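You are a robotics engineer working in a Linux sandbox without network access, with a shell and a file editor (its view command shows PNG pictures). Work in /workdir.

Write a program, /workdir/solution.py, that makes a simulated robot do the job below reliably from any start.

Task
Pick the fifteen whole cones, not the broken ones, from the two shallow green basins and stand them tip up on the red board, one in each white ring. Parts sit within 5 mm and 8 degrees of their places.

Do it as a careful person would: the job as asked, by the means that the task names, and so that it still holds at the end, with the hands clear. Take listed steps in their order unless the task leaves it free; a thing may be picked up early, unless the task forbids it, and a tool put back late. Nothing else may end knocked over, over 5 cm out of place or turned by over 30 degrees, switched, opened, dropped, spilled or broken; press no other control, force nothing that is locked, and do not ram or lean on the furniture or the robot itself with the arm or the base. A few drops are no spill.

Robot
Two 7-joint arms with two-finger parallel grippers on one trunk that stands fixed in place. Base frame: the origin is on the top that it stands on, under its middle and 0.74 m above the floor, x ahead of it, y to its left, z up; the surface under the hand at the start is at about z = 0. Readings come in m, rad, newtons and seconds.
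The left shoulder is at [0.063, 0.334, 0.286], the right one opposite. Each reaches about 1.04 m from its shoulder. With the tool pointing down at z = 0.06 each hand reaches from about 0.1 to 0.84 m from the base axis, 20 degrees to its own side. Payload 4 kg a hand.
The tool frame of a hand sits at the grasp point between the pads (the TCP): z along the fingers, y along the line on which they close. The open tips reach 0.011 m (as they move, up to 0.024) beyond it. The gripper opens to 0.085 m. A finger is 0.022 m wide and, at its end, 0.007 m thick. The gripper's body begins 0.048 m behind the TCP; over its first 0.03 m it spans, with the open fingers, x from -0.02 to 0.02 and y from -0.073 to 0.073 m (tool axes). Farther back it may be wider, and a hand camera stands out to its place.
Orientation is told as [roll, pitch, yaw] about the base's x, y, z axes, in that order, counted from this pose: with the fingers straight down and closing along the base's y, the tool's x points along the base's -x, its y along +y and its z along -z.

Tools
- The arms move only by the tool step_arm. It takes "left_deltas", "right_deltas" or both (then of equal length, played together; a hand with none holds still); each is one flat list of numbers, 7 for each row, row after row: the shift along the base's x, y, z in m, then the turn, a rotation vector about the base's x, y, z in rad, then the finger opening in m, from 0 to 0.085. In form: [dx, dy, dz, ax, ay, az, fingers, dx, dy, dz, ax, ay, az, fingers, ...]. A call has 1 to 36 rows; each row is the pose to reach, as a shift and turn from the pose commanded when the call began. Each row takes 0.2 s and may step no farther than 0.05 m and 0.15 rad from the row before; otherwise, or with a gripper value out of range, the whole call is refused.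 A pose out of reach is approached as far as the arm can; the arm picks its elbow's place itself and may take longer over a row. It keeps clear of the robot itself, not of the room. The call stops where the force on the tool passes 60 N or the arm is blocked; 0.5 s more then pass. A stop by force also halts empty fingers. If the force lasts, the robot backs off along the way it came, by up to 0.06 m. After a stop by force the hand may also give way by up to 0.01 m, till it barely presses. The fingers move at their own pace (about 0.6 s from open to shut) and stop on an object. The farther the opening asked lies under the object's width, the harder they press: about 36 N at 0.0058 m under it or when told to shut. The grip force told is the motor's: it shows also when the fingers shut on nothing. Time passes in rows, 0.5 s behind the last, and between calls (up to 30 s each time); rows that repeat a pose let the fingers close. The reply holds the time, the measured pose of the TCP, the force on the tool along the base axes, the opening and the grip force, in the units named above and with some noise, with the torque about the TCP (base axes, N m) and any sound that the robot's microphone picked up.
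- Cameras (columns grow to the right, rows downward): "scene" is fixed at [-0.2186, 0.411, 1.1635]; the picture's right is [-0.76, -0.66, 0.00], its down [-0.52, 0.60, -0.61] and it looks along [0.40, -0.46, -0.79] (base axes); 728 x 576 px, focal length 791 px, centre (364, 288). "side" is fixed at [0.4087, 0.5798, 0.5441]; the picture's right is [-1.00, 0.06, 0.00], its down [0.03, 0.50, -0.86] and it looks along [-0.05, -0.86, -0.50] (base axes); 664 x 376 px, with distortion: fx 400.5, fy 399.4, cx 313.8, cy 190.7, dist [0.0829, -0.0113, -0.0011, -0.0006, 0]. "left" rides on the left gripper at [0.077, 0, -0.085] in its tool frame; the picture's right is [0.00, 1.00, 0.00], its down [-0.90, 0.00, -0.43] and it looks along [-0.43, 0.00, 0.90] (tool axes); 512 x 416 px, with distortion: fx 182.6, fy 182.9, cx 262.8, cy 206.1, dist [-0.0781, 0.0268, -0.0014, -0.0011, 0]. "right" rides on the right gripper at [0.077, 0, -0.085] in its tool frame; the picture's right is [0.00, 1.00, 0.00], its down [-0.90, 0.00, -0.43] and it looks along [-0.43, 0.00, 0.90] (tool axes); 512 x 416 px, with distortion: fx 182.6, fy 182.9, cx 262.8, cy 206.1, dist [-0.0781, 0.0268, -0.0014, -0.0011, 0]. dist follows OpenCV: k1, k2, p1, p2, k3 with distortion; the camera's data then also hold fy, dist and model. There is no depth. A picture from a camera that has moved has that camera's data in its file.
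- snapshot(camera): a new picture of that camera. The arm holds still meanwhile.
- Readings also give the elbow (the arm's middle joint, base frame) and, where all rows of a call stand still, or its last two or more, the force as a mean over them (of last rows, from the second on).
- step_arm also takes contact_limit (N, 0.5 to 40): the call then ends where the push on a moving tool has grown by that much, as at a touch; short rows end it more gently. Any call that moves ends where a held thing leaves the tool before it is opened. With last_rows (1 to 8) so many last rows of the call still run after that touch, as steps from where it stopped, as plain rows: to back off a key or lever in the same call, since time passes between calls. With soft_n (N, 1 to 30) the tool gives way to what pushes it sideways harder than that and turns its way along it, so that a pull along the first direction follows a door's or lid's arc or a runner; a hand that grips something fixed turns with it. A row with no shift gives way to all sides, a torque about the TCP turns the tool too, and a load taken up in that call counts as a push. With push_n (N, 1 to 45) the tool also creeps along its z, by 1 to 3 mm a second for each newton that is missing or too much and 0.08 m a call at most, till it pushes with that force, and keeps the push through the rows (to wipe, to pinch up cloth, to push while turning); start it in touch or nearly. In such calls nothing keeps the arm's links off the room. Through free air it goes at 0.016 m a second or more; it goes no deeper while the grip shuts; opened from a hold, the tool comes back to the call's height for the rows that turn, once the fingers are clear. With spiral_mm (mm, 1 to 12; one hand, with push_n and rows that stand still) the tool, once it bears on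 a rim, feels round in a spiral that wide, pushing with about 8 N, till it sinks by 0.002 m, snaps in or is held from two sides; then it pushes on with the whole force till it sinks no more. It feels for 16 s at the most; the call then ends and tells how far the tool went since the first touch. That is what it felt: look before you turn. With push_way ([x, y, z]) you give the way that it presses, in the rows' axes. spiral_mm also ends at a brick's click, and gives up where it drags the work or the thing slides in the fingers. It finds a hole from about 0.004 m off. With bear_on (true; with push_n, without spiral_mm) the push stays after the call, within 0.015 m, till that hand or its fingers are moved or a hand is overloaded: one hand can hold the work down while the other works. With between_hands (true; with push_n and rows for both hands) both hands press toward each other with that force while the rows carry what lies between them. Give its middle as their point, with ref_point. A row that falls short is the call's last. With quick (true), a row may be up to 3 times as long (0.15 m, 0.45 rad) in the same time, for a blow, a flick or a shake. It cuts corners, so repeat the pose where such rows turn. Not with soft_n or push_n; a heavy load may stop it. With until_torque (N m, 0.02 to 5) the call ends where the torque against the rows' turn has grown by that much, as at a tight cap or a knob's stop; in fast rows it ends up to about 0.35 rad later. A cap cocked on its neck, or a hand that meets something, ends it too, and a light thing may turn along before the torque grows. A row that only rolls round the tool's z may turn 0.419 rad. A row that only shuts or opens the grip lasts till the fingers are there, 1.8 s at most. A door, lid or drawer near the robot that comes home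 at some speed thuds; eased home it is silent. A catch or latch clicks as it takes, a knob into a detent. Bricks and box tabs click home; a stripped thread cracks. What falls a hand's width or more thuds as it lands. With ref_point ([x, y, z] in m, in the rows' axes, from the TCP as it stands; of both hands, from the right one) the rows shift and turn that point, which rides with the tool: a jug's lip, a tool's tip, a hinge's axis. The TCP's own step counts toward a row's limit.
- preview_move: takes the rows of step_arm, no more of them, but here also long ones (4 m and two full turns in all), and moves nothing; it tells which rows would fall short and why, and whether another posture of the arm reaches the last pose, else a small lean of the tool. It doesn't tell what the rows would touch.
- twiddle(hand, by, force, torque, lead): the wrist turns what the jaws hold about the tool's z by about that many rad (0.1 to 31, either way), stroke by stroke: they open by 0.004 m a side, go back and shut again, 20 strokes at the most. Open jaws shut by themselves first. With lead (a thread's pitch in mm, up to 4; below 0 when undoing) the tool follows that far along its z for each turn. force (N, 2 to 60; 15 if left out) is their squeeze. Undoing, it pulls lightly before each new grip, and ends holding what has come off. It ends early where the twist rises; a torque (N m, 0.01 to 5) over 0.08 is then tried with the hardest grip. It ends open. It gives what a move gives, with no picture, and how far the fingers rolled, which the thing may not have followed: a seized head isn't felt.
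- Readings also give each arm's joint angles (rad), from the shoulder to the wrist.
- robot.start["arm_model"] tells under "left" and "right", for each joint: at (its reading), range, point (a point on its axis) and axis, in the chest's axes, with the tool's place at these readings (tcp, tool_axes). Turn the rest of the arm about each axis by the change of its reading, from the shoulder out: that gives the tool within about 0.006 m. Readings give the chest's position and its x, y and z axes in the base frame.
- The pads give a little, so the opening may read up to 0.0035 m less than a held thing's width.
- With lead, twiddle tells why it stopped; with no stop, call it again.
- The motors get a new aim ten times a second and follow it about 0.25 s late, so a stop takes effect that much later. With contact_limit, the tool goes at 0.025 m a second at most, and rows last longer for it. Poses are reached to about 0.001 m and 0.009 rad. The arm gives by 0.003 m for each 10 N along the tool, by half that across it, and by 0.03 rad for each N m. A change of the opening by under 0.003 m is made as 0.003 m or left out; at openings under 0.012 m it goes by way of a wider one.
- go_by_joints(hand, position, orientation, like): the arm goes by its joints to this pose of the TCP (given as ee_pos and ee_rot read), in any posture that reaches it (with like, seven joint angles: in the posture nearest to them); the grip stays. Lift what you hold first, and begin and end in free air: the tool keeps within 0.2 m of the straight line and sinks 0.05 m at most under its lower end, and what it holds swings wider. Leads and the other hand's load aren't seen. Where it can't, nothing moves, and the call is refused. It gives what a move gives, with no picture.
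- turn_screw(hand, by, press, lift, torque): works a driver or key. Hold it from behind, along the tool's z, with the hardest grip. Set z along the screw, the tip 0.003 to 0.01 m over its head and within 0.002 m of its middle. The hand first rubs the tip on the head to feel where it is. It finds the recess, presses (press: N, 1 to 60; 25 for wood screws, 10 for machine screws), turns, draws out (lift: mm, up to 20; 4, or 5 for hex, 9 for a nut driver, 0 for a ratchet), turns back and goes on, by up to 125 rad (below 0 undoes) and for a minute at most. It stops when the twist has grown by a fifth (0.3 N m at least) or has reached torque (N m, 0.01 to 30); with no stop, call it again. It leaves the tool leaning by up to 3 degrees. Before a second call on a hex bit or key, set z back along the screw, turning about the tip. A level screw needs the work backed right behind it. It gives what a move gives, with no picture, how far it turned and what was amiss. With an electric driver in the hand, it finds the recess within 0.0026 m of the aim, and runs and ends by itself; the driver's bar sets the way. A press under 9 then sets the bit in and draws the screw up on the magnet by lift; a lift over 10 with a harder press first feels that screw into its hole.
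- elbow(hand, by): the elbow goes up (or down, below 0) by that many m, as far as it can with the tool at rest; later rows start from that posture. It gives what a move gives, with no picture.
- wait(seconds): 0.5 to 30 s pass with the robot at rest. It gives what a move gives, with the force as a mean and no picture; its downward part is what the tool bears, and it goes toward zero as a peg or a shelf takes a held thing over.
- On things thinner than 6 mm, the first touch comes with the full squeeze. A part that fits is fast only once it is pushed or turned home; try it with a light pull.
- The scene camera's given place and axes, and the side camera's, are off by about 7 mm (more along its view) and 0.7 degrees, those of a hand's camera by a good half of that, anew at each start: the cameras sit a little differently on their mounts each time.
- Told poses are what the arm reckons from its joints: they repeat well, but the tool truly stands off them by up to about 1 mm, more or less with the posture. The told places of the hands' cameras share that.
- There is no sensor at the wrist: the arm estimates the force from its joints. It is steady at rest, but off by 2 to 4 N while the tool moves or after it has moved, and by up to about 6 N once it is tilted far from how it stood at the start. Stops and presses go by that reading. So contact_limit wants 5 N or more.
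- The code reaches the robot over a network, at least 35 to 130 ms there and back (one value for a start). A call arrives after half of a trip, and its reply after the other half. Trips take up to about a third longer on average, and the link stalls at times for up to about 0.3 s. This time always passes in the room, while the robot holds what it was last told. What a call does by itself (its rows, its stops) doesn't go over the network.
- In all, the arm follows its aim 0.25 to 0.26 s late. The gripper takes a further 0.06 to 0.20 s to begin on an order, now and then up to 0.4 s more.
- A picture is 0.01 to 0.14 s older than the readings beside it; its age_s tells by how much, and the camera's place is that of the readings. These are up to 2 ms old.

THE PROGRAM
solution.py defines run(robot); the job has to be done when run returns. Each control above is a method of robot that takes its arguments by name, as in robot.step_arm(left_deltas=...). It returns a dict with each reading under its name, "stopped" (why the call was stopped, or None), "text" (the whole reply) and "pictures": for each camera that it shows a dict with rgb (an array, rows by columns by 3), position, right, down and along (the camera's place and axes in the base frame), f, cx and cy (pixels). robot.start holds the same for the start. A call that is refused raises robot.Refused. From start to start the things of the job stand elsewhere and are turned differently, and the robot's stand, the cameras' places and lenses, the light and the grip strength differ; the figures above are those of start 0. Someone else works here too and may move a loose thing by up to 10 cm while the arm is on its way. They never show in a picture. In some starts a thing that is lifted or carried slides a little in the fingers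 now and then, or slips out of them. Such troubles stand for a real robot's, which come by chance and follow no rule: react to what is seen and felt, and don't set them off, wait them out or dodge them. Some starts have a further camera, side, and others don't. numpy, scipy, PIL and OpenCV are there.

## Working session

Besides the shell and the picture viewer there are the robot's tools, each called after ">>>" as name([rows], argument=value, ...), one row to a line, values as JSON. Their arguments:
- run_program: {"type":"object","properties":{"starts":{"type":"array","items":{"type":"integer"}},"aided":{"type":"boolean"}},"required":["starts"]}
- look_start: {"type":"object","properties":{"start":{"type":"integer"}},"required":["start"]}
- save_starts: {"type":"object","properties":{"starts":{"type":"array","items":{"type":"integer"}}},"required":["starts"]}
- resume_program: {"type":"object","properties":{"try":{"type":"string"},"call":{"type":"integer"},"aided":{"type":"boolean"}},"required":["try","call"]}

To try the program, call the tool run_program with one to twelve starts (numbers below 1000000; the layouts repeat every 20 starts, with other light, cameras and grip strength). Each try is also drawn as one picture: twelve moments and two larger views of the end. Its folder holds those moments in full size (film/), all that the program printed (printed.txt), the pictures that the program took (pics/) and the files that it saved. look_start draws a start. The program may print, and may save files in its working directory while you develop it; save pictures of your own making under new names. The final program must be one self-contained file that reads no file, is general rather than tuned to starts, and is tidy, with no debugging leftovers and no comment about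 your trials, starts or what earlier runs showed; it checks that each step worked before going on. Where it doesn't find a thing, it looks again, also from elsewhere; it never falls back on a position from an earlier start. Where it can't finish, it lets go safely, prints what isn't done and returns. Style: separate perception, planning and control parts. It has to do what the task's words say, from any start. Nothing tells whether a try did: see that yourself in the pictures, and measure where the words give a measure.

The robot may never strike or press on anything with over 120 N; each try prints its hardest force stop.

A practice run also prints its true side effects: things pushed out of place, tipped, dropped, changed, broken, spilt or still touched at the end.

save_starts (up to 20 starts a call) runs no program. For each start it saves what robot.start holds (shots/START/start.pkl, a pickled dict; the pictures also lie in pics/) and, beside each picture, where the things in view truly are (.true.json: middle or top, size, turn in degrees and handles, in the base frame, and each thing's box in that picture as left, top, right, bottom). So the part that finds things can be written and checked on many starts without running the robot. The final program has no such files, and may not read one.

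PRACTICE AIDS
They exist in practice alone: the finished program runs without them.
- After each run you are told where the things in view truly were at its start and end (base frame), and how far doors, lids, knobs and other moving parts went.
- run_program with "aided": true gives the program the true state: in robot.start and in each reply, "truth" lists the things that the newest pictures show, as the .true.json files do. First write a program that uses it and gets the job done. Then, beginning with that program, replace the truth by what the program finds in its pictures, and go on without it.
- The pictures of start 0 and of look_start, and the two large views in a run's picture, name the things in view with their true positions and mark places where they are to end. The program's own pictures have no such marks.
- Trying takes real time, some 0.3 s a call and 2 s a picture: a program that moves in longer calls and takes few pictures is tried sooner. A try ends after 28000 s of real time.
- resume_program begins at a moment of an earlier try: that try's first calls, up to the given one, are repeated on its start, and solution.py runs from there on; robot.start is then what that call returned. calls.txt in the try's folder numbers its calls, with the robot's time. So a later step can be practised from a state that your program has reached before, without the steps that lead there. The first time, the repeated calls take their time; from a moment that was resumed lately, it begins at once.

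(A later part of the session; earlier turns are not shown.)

View /workdir/dev/sheet.png

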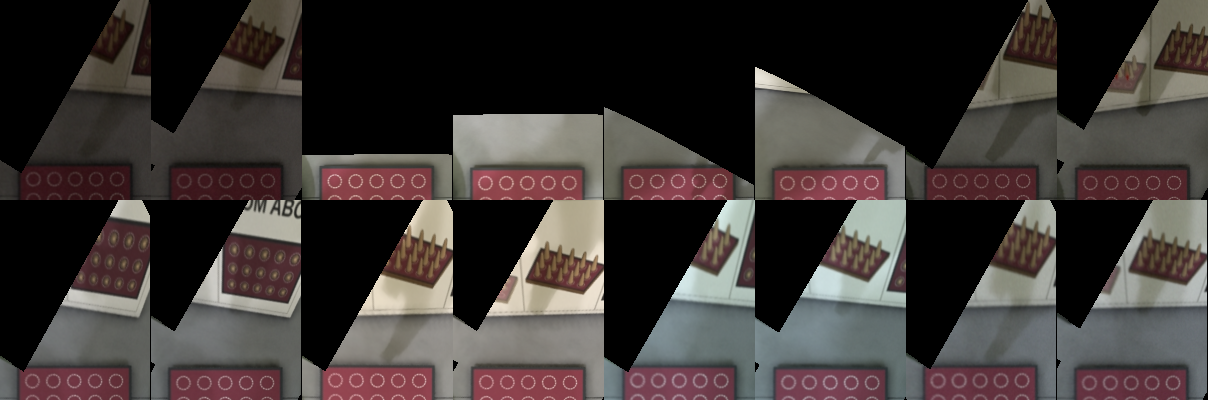

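```bash
cd /workdir/dev && cat build.sh && wc -l parts/* && cat parts/0_head.py parts/1_see.py
```

```text
#!/bin/bash
cd /workdir/dev/parts
cat [0-8]*.py > /workdir/solution.py
if [ -n "$1" ]; then sed "s/@MODE@/$1/" 9_debug.py >> /workdir/solution.py; fi
python3 -m py_compile /workdir/solution.py && rm -rf /workdir/__pycache__; wc -l /workdir/solution.py
  202 parts/0_head.py
  348 parts/1_see.py
  116 parts/2_kin.py
  331 parts/3_plan.py
  122 parts/4_hand.py
  259 parts/5_job.py
   60 parts/9_debug.py
 1438 total
"""Stand the whole cones from the two basins tip up in the rings of the red board.

A lying cone is gripped with the hand leaning over its tip, swung upright and stood on a free
spot of the table. It is then gripped again from above and set into its ring. A cone that the
leaning hand can't take as it lies is first laid down in a better way. Every step starts from
what the cameras show, and is checked by camera, grip and touch.

A tool pose is [x, y, z, heading, roll, pitch]: the heading is the compass direction of the
hand's camera side, and a positive pitch leans the wrist over that side.
"""
from dataclasses import dataclass, field, replace
from functools import lru_cache
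from itertools import product

import cv2
import numpy as np
from scipy.optimize import least_squares
from scipy.spatial.transform import Rotation

# =============================================================================================
# The things and the hand (m, rad)
# =============================================================================================

DEG = np.pi / 180
UP = np.array([0.0, 0.0, 1.0])

CONE_COUNT = 15
CONE_LENGTH = 0.042
STUMP_LENGTH = 0.025
CONE_RADIUS = 0.0095
TAPER = 9 * DEG

BOARD_HALF = np.array([0.11, 0.07])
BOARD_TOP = 0.012
RING_RADIUS = 0.0127
RING_GRID = 0.04 * np.array([(i, j) for i in range(-2, 3) for j in range(-1, 2)])

BASIN_RADIUS = 0.1405
BASIN_HEIGHT = 0.043
BASIN_FLOOR = 0.004
BASIN_PROFILE = ([0.119, 0.130], [BASIN_FLOOR, BASIN_HEIGHT])  # radii and heights of the inner wall

LEAFLET_HEIGHT = 0.265
LEAFLET_DEPTH = 0.19
LEAFLET_SLOPE = 2.0

PAD_END = 0.024
PAD_HALF = 0.011
FINGER_TIP = 0.0075
FINGERS_DOWN = np.diag([1.0, -1.0, -1.0])  # tool axes at zero heading, roll and pitch
TOLD_ZERO = np.diag([-1.0, 1.0, -1.0])     # tool axes where the readings say [0, 0, 0]


class Trouble(Exception):
    """A step didn't go as planned, so the things have to be looked at again."""


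def wrap(angle):
    return (angle + np.pi) % (2 * np.pi) - np.pi


def direction(angle):
    return np.stack([np.cos(angle), np.sin(angle)], axis=-1)


def turn(axis, angle):
    """Rotation matrices about one of the base axes (0, 1 or 2)."""
    angle = np.asarray(angle, float)
    i, j = (axis + 1) % 3, (axis + 2) % 3
    matrix = np.zeros(angle.shape + (3, 3))
    matrix[..., axis, axis] = 1
    matrix[..., i, i] = matrix[..., j, j] = np.cos(angle)
    matrix[..., j, i] = np.sin(angle)
    matrix[..., i, j] = -np.sin(angle)
    return matrix


def tool_axes(pose):
    """The tool's x, y and z axes as columns."""
    return turn(2, pose[..., 3]) @ turn(0, pose[..., 4]) @ turn(1, pose[..., 5]) @ FINGERS_DOWN


def tool_pose(position, axes):
    m = axes @ FINGERS_DOWN
    angles = [np.arctan2(-m[..., 0, 1], m[..., 1, 1]), np.arcsin(np.clip(m[..., 2, 1], -1, 1)),
              np.arctan2(-m[..., 2, 0], m[..., 2, 2])]
    return np.concatenate([position, np.stack(angles, axis=-1)], axis=-1)


def raised(pose, by):
    return pose + np.multiply.outer(by, [0, 0, 1, 0, 0, 0])


def at_height(pose, z):
    return raised(pose, z - pose[..., 2])


def with_height(xy, z):
    return np.concatenate([xy, np.broadcast_to(z, np.shape(xy)[:-1])[..., None]], axis=-1)


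def norm(vectors):
    return np.linalg.norm(vectors, axis=-1)


def grid(low, high, step):
    return np.stack(np.meshgrid(*(np.arange(a, b, step) for a, b in zip(low, high)), indexing="ij"), -1)


@dataclass(eq=False)
class Cone:
    """A cone at rest. The spot is under the middle of its base; a lying one points along its yaw."""
    spot: np.ndarray
    floor: float
    standing: bool
    yaw: float = 0.0
    whole: bool = True

    @property
    def length(self):
        return CONE_LENGTH if self.whole else STUMP_LENGTH

    @property
    def axes(self):
        """The cone's own axes as columns; the first runs from its base to its tip."""
        return turn(2, self.yaw) @ turn(1, -np.pi / 2 if self.standing else TAPER)

    @property
    def base(self):
        return with_height(self.spot, self.floor + (0 if self.standing else CONE_RADIUS * np.cos(TAPER)))

    @property
    def middle(self):
        return self.base + self.axes[..., 0] * self.length / 2

    def hull(self):
        return self.base + cone_hull(self.length) @ self.axes.T


def cone_radius(along):
    return CONE_RADIUS - along * np.tan(TAPER)


def cone_hull(length):
    """Points on the two rims of a cone, in its own axes."""
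    circle = direction(np.arange(20) * np.pi / 10)
    return np.vstack([np.column_stack([np.full(20, s), cone_radius(s) * circle]) for s in (0, length)])


@dataclass
class Board:
    centre: np.ndarray
    yaw: float

    def place(self, local):
        return self.centre + local @ turn(2, self.yaw)[:2, :2].T

    def local(self, xy):
        return (xy - self.centre) @ turn(2, self.yaw)[:2, :2]

    def corners(self, margin=0.0):
        return self.place((BOARD_HALF + margin) * [(1, 1), (-1, 1), (-1, -1), (1, -1)])

    def covers(self, xy, margin=0.0):
        return (np.abs(self.local(xy)) < BOARD_HALF + margin).all(axis=-1)

    @property
    def rings(self):
        return self.place(RING_GRID)


@dataclass
class World:
    """What is known of the table. Until they are seen, the leaflet and the side wall are taken as near."""
    board: Board = None
    basins: list = field(default_factory=list)
    cones: list = field(default_factory=list)
    leaflet: float = 0.45  # x of its foot
    wall: float = -0.5     # y up to which the room is known to be free on the right

    def basin_at(self, xy):
        return next((basin for basin in self.basins if norm(xy - basin) < BASIN_RADIUS), None)

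    def floor_at(self, xy):
        if self.basin_at(xy) is not None:
            return BASIN_FLOOR
        return BOARD_TOP if self.board.covers(xy) else 0.0

    @property
    def span(self):
        """The stretch of y that belongs to this job."""
        middles = [basin[1] for basin in self.basins] + [self.board.centre[1]]
        return min(middles) - BASIN_RADIUS - 0.05, max(middles) + BASIN_RADIUS + 0.04

    def in_job_area(self, xy):
        x, y = xy[..., 0], xy[..., 1]
        inside = (x > 0.05) & (x < self.leaflet - 0.005) & (y > self.span[0]) & (y < self.span[1])
        return np.any([inside] + [norm(xy - basin) < BASIN_RADIUS for basin in self.basins], axis=0)

    def ring_miss(self, cone):
        """How far a cone stands from the middle of the nearest ring."""
        return norm(self.board.rings - cone.spot).min() if cone.standing else np.inf

# =============================================================================================
# Perception: the board, the basins, the leaflet and the cones in the hand cameras' pictures
# =============================================================================================

EDGE_BLUR = 2.5  # px
CONE_HUE = np.array([0.06, 0.085])


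class View:
    """One picture of a hand camera, with the colour cast and the error of the mount taken out."""

    def __init__(self, picture, pose, opening, mount, grey):
        self.told_axes = np.array([picture[key] for key in ("right", "down", "along")])
        self.told_position = np.array(picture["position"])
        self.focal = np.array([picture["f"], picture.get("fy", picture["f"])])
        self.centre = np.array([picture["cx"], picture["cy"]])
        self.dist = np.array(picture.get("dist", np.zeros(5)))
        self.remount(mount)
        self.open = self.clear_of_fingers(picture["rgb"].shape[:2], pose, opening)
        self.raw = cv2.GaussianBlur(picture["rgb"].astype(np.float32), (0, 0), 0.6)
        self.grey = commonest_grey(self.raw[self.open]) if grey is None else grey
        self.rgb = self.raw / np.maximum(self.grey, 1).astype(np.float32)
        self.light = self.rgb.mean(axis=2)
        self.hue = -np.diff(self.rgb, axis=2) / (3 * self.light[..., None] + 0.1)
        warm, yellow = np.moveaxis(self.hue, 2, 0)
        self.green = (warm < -0.1) & (yellow > 0.08)
        self.red = (warm > 0.12) & (yellow < 0.015)
        self.tan = (np.abs(warm - 0.03) < 0.11) & (yellow > 0.045) & (yellow + 1.5 * warm > 0.09)
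        self.tan &= (self.light > 0.2) & self.open

    def remount(self, mount):
        self.axes = Rotation.from_rotvec(mount[:3]).as_matrix() @ self.told_axes
        self.position = self.told_position + mount[3:] @ self.told_axes

    def clear_of_fingers(self, shape, pose, opening):
        """Mask of what lies ahead of the fingertips or between the pads."""
        half = opening / 2 - 0.001
        corners = np.array([(PAD_HALF, -half, PAD_END), (PAD_HALF, half, PAD_END),
                            (-PAD_HALF, half, 0), (-PAD_HALF, -half, 0)])
        gap = self.project(pose[:3] + corners @ tool_axes(pose).T).round().astype(np.int32)
        gap[:2, 1] -= 8
        mask = np.zeros(shape, np.uint8)
        mask[:gap[:2, 1].min() + 1] = 1
        return cv2.fillConvexPoly(mask, gap, 1) > 0

    def distorted(self, flat):
        k1, k2, p1, p2, k3 = self.dist
        x, y = flat[..., 0], flat[..., 1]
        r2 = np.minimum(x * x + y * y, 3.5)
        skew = np.stack([2 * p1 * x * y + p2 * (r2 + 2 * x * x), p1 * (r2 + 2 * y * y) + 2 * p2 * x * y], -1)
        return flat * (1 + r2 * (k1 + r2 * (k2 + r2 * k3)))[..., None] + skew

    def project(self, points):
        seen = (points - self.position) @ self.axes.T
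        flat = np.clip(seen[..., :2] / np.maximum(seen[..., 2:], 1e-3), -4, 4)
        return self.distorted(flat) * self.focal + self.centre

    def on_plane(self, pixels, z):
        """Where the rays through these pixels meet the level plane at height z."""
        wanted = flat = (pixels - self.centre) / self.focal
        for _ in range(6):
            flat = flat + wanted - self.distorted(flat)
        rays = with_height(flat, 1.0) @ self.axes
        return self.position[:2] + rays[..., :2] * (z - self.position[2]) / np.minimum(rays[..., 2:], -1e-3)

    def sample(self, image, points):
        """The image's values at points of the room; zero where they are out of the picture."""
        pixels = self.project(points).astype(np.float32).reshape(len(points), -1, 2)
        values = cv2.remap(image.astype(np.float32), pixels, None, cv2.INTER_LINEAR)
        return values.reshape(points.shape[:-1] + image.shape[2:])

    def shows(self, points):
        return self.sample(self.open, points) > 0.9

    def tan_share(self):
        """How much of each pixel has the cones' colour rather than that of its surroundings."""
        near = grown(self.tan, 3)
        plain = (~near & self.open).astype(np.float32)[..., None]
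        around = cv2.GaussianBlur(np.dstack([self.hue * plain, plain]), (0, 0), 3)
        ground = around[..., :2] / (around[..., 2:] + 1e-9)
        contrast = CONE_HUE - ground
        share = ((self.hue - ground) * contrast).sum(axis=2) / ((contrast ** 2).sum(axis=2) + 1e-4)
        return np.clip(np.where(self.tan, np.maximum(share, 0.8), share), 0, 1) * near


def commonest_grey(colours):
    pale = np.ptp(colours, axis=1) < 0.35 * colours.mean(axis=1)
    return np.median(colours[pale] if pale.any() else colours, axis=0)


def grown(mask, by):
    disc = cv2.getStructuringElement(cv2.MORPH_ELLIPSE, (2 * by + 1,) * 2)
    return cv2.dilate(mask.astype(np.uint8), disc) > 0


def pixels_of(mask):
    return np.argwhere(mask)[:, ::-1].astype(float)


class RingMarks:
    """The pixels of the white dashes on the board, each with the ring that it is nearest to."""

    def __init__(self, view, board):
        ridge = cv2.morphologyEx(view.rgb[..., 1], cv2.MORPH_TOPHAT, np.ones((7, 7), np.uint8))
        contrast = ridge / (view.rgb[..., 1] - ridge + 0.1)
        marks = (contrast > 0.35) & grown(view.red, 2) & ~grown(view.tan, 4) & view.open
        marks[marks] = board.covers(view.on_plane(pixels_of(marks), BOARD_TOP), -0.008)
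        self.view, self.pixels, self.weights = view, pixels_of(marks), np.minimum(contrast[marks], 1.0)
        local = board.local(view.on_plane(self.pixels, BOARD_TOP))
        self.rings = RING_GRID[norm(local[:, None] - RING_GRID).argmin(axis=1)]

    def misses(self, board):
        return norm(self.view.on_plane(self.pixels, BOARD_TOP) - board.place(self.rings)) - RING_RADIUS


def fit_rings(all_marks, board, mount=()):
    """The board's pose that suits the marks best. If a mount is given, the camera's is fitted too."""
    def misses(values):
        for marks in all_marks if len(mount) else ():
            marks.view.remount(values[3:])
        parts = [marks.weights * marks.misses(Board(values[:2], values[2])) for marks in all_marks]
        return 1000 * np.concatenate(parts + [(values - first) / 20])

    first = np.r_[board.centre, board.yaw, mount]
    values = least_squares(misses, first, loss="soft_l1", x_scale=0.01).x
    misses(values)
    return Board(values[:2], values[2]), values[3:]


def fit_board(views, board):
    for _ in range(2):
        board, _ = fit_rings([RingMarks(view, board) for view in views], board)
    return board


def board_agrees(view, board):
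    """Whether the rings and the red of the board are where this pose of it puts them."""
    misses = RingMarks(view, board).misses(board)
    if len(misses) < 40 or np.mean(np.abs(misses) < 0.0035) < 0.75:
        return False
    xy = board.place(grid(-BOARD_HALF - 0.03, BOARD_HALF + 0.03, 0.003))
    points = with_height(xy, BOARD_TOP)
    red = view.sample(view.red, points) > 0.5
    bare = view.shows(points) & (view.sample(grown(view.tan, 4), points) < 0.5)
    plain = board.covers(xy, -0.012) & (np.abs(norm(xy[..., None, :] - board.rings) - RING_RADIUS) > 0.005).all(axis=-1)
    astray = (red & ~board.covers(xy, 0.005)) | (~red & plain)
    return np.sum(astray & bare) < 0.06 * np.sum(red & bare)


def find_board(view):
    """The red board that this picture shows whole, or None."""
    xy = grid(view.position[:2] - 0.6, view.position[:2] + 0.6, 0.003)
    red = view.sample(grown(view.red, 1) & view.open, with_height(xy, BOARD_TOP)) > 0.5
    count, labels, stats, _ = cv2.connectedComponentsWithStats(red.astype(np.uint8))
    for label in [i for i in range(1, count) if stats[i, cv2.CC_STAT_AREA] > 1000]:
        centre, sides, angle = cv2.minAreaRect(xy[labels == label].astype(np.float32))
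        if np.abs(np.sort(sides)[::-1] - 2 * BOARD_HALF).max() < 0.03:
            board = fit_board([view], Board(np.array(centre), (angle + 90 * (sides[1] > sides[0])) * DEG))
            if board_agrees(view, board):
                return board
    return None


def fit_mount(views, mount):
    """The board's pose and the camera's mount from pictures of the whole board, or None if they disagree."""
    pairs = [(view, board) for view in views if (board := find_board(view))]
    if len(pairs) < 3:
        return None
    first = pairs[0][1]
    marks = [RingMarks(view, replace(board, yaw=first.yaw + wrap(2 * (board.yaw - first.yaw)) / 2)) for view, board in pairs]
    board, mount = fit_rings(marks, first, mount)
    agreed = all(norm(fit_board([view], board).centre - board.centre) < 0.0015 for view, _ in pairs)
    return (board, mount) if agreed else None


def table_grey(view, board):
    xy = grid(board.centre - 0.16, board.centre + 0.16, 0.005)
    points = with_height(xy[board.covers(xy, 0.05) & ~board.covers(xy, 0.015)], 0.0)
    bare = view.shows(points) & (view.sample(view.green | view.red, points) < 0.1)
    return np.median(view.sample(view.raw, points)[bare], axis=0)


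def find_basins(view):
    """The centres of the green basins of which this picture shows a good part of the rim."""
    green = cv2.morphologyEx((view.green & view.open).astype(np.uint8), cv2.MORPH_OPEN, np.ones((3, 3)))
    inner = cv2.erode(view.open.astype(np.uint8), np.ones((7, 7)), borderValue=0) > 0
    basins = []
    for contour in cv2.findContours(green, cv2.RETR_EXTERNAL, cv2.CHAIN_APPROX_NONE)[0]:
        pixels = contour[inner[contour[:, 0, 1], contour[:, 0, 0]], 0]
        if len(pixels) < 80:
            continue
        rim = view.on_plane(pixels.astype(float), BASIN_HEIGHT)
        middle = view.on_plane(contour[:, 0].mean(axis=0), BASIN_HEIGHT)
        trials = grid(middle - 0.14, middle + 0.14, 0.007).reshape(-1, 2)
        votes = (np.abs(norm(rim[::3] - trials[:, None]) - BASIN_RADIUS) < 0.005).sum(axis=1)
        fit = least_squares(lambda centre: norm(rim - centre) - BASIN_RADIUS, trials[votes.argmax()],
                            loss="cauchy", f_scale=0.002)
        arc = (rim - fit.x)[np.abs(fit.fun) < 0.004]
        if len(np.unique(np.floor(np.arctan2(*arc.T) / (10 * DEG)))) >= 13:
            basins.append(fit.x)
    return basins


def find_leaflet(views, board):
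    """The x of the leaflet's foot behind the board: the first straight step from table to white
    paper that all the pictures show in the same place. Without one it is taken to be near."""
    edge = board.corners()[:, 0].max()
    xy = grid((edge + 0.02, -0.08), (edge + 0.32, 0.081), 0.002)
    feet = []
    for skew in np.linspace(-0.16, 0.16, 9):
        points = with_height(xy @ [[1, 0], [skew, 1]] + (0, board.centre[1]), 0.0)
        steps = []
        for view in views:
            light, seen = view.sample(view.light, points), view.shows(points)
            steps.append((light[5:] > 1.2 * light[:-5]) & seen[5:] & seen[:-5])
        rows = np.flatnonzero(np.all(steps, axis=0).mean(axis=1) > 0.7)
        if len(rows):
            feet.append(xy[rows[0] + 3, 0, 0])
    return min(feet) - 0.015 if feet else edge + 0.09


class Silhouettes:
    """Explains the cone-coloured parts of one or more pictures by the outlines of cones."""

    def __init__(self, views, world):
        self.views, self.world = views, world
        self.tan = [view.tan_share() for view in views]
        self.usable = [view.open & ~self.board_sides(view) for view in views]
        self.cones = []

    def board_sides(self, view):
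        """Mask of the board's wooden sides, which have much the colour of the cones."""
        mask = np.zeros(view.open.shape, np.uint8)
        corners = self.world.board.corners()
        for a, b in zip(corners, np.roll(corners, -1, axis=0)):
            if (view.position[:2] - a) @ ((a + b) / 2 - self.world.board.centre) > 0:
                edge = np.linspace(a, b, 12)
                side = np.vstack([with_height(edge, 0.0), with_height(edge[::-1], BOARD_TOP)])
                cv2.fillPoly(mask, [view.project(side).round().astype(np.int32)], 1)
        return grown(mask, 2)

    @staticmethod
    def cover(view, cone, pixels):
        points = view.project(cone.hull())
        outline = points[cv2.convexHull(points.astype(np.float32), returnPoints=False)[:, 0]]
        edges = np.roll(outline, -1, axis=0) - outline
        normals = edges[:, ::-1] * [1, -1] / (norm(edges)[:, None] + 1e-9)
        outside = (pixels @ normals.T - (outline * normals).sum(axis=1)).max(axis=1)
        return np.clip(0.5 - outside / EDGE_BLUR, 0, 1)

    def patches(self, cones):
        """For each picture: the pixels around these cones, their colour, and what others explain."""
        points = np.vstack([cone.hull() for cone in cones])
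        for view, tan, usable in zip(self.views, self.tan, self.usable):
            near = np.zeros(tan.shape, np.uint8)
            cv2.fillConvexPoly(near, cv2.convexHull(view.project(points).round().astype(np.int32)), 1)
            pixels = pixels_of(grown(near, 6) & usable)
            for basin in self.world.basins:
                across = norm(view.on_plane(pixels, BASIN_HEIGHT) - basin)
                if norm(cones[0].spot - basin) < BASIN_RADIUS:
                    pixels = pixels[across < BASIN_PROFILE[0][1]]
                elif not cones[0].standing:
                    pixels = pixels[across > BASIN_RADIUS]
            taken = np.zeros(len(pixels))
            for other in self.cones:
                if norm(other.spot - cones[0].spot) < 0.12:
                    taken = np.maximum(taken, self.cover(view, other, pixels))
            yield view, pixels, tan[tuple(pixels.astype(int).T[::-1])], taken

    def misfit(self, cone, patches):
        return np.concatenate([np.maximum(self.cover(view, cone, pixels), taken) - tan
                               for view, pixels, tan, taken in patches])

    def gain(self, cone, patches):
        """How much better the pictures are explained with the cone, in pixels."""
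        return sum(np.sum((taken - tan) ** 2) for _, _, tan, taken in patches) - np.sum(self.misfit(cone, patches) ** 2)

    def refined(self, cone, patches):
        def moved(change):
            yaw = cone.yaw + change[2] * 0.05 * (not cone.standing)
            swing = (direction(cone.yaw) - direction(yaw)) * cone.length / 3
            return replace(cone, spot=cone.spot + change[:2] / 1000 + swing, yaw=yaw)

        fit = least_squares(lambda values: np.r_[self.misfit(moved(values - 10), patches), 0.05 * (values - 10)],
                            np.full(3, 10.0), diff_step=0.01, xtol=2e-3, max_nfev=15)
        return moved(fit.x - 10)

    def convincing(self, cone):
        """Whether most of the cone is in the pictures, and has the cones' colour there."""
        patches = list(self.patches([cone]))
        own = [self.cover(view, cone, pixels) * (1 - taken) for view, pixels, _, taken in patches]
        areas = [cv2.contourArea(cv2.convexHull(view.project(cone.hull()).astype(np.float32))) for view in self.views]
        seen = max(part.sum() / (area + 1) for part, area in zip(own, areas))
        return seen > 0.6 and self.gain(cone, patches) > 0.45 * sum(np.sum(part ** 2) for part in own)

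    def guesses(self, view, pixel):
        """Cones of each kind, lying in all directions or standing, whose thick end is at this pixel."""
        floor = self.world.floor_at(view.on_plane(pixel, 0.014))
        xy = view.on_plane(pixel, floor + 0.008)
        lying = [[Cone(xy - 0.009 * direction(yaw), floor, False, yaw, whole) for yaw in np.arange(12) * 30 * DEG]
                 for whole in (True, False)]
        return lying + [[Cone(view.on_plane(pixel, floor + z), floor, True) for z in (0.0, 0.008, 0.016)]]

    def best_of(self, kinds):
        patches = list(self.patches([cone for kind in kinds for cone in kind]))
        starts = [cone for kind in kinds for cone in sorted(kind, key=lambda c: -self.gain(c, patches))[:2]]
        return max((self.refined(cone, patches) for cone in starts), key=lambda cone: self.gain(cone, patches))

    def confirm(self, expected):
        """Refits the expected cones. Returns for each what was found in its place, or None."""
        found = {}
        self.cones = list(expected)
        for cone in expected:
            self.cones.remove(cone)
            fitted = self.refined(cone, list(self.patches([cone])))
            found[cone] = fitted if self.convincing(fitted) else None
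            self.cones.append(found[cone] or cone)
        self.cones = [cone for cone in found.values() if cone]
        return found

    def discover(self, wanted):
        """Finds cones for the blobs that are still unexplained, where wanted(xy) holds."""
        known = len(self.cones)
        for view, tan, usable in zip(self.views, self.tan, self.usable):
            blobs = (tan > 0.5) & usable
            everywhere = pixels_of(blobs)
            blobs[blobs] = wanted(view.on_plane(everywhere, 0.014))
            unexplained = blobs.astype(np.uint8)
            for cone in self.cones:
                self.wipe(unexplained, view, cone)
            while True:
                _, thickness, _, pixel = cv2.minMaxLoc(cv2.distanceTransform(unexplained, cv2.DIST_L2, 5))
                pixel = np.array(pixel, float)
                depth = (with_height(view.on_plane(pixel, 0.014), 0.014) - view.position) @ view.axes[2]
                if thickness < 2.5:
                    break
                if thickness * depth / view.focal[0] > 0.0045:
                    cone = self.best_of(self.guesses(view, pixel))
                    if self.convincing(cone):
                        self.cones.append(cone)
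                        self.wipe(unexplained, view, cone)
                cv2.circle(unexplained, tuple(int(v) for v in pixel), int(thickness) + 1, 0, -1)
        return self.cones[known:]

    @staticmethod
    def wipe(mask, view, cone):
        cv2.fillConvexPoly(mask, cv2.convexHull(view.project(cone.hull()).round().astype(np.int32)), 0)
```

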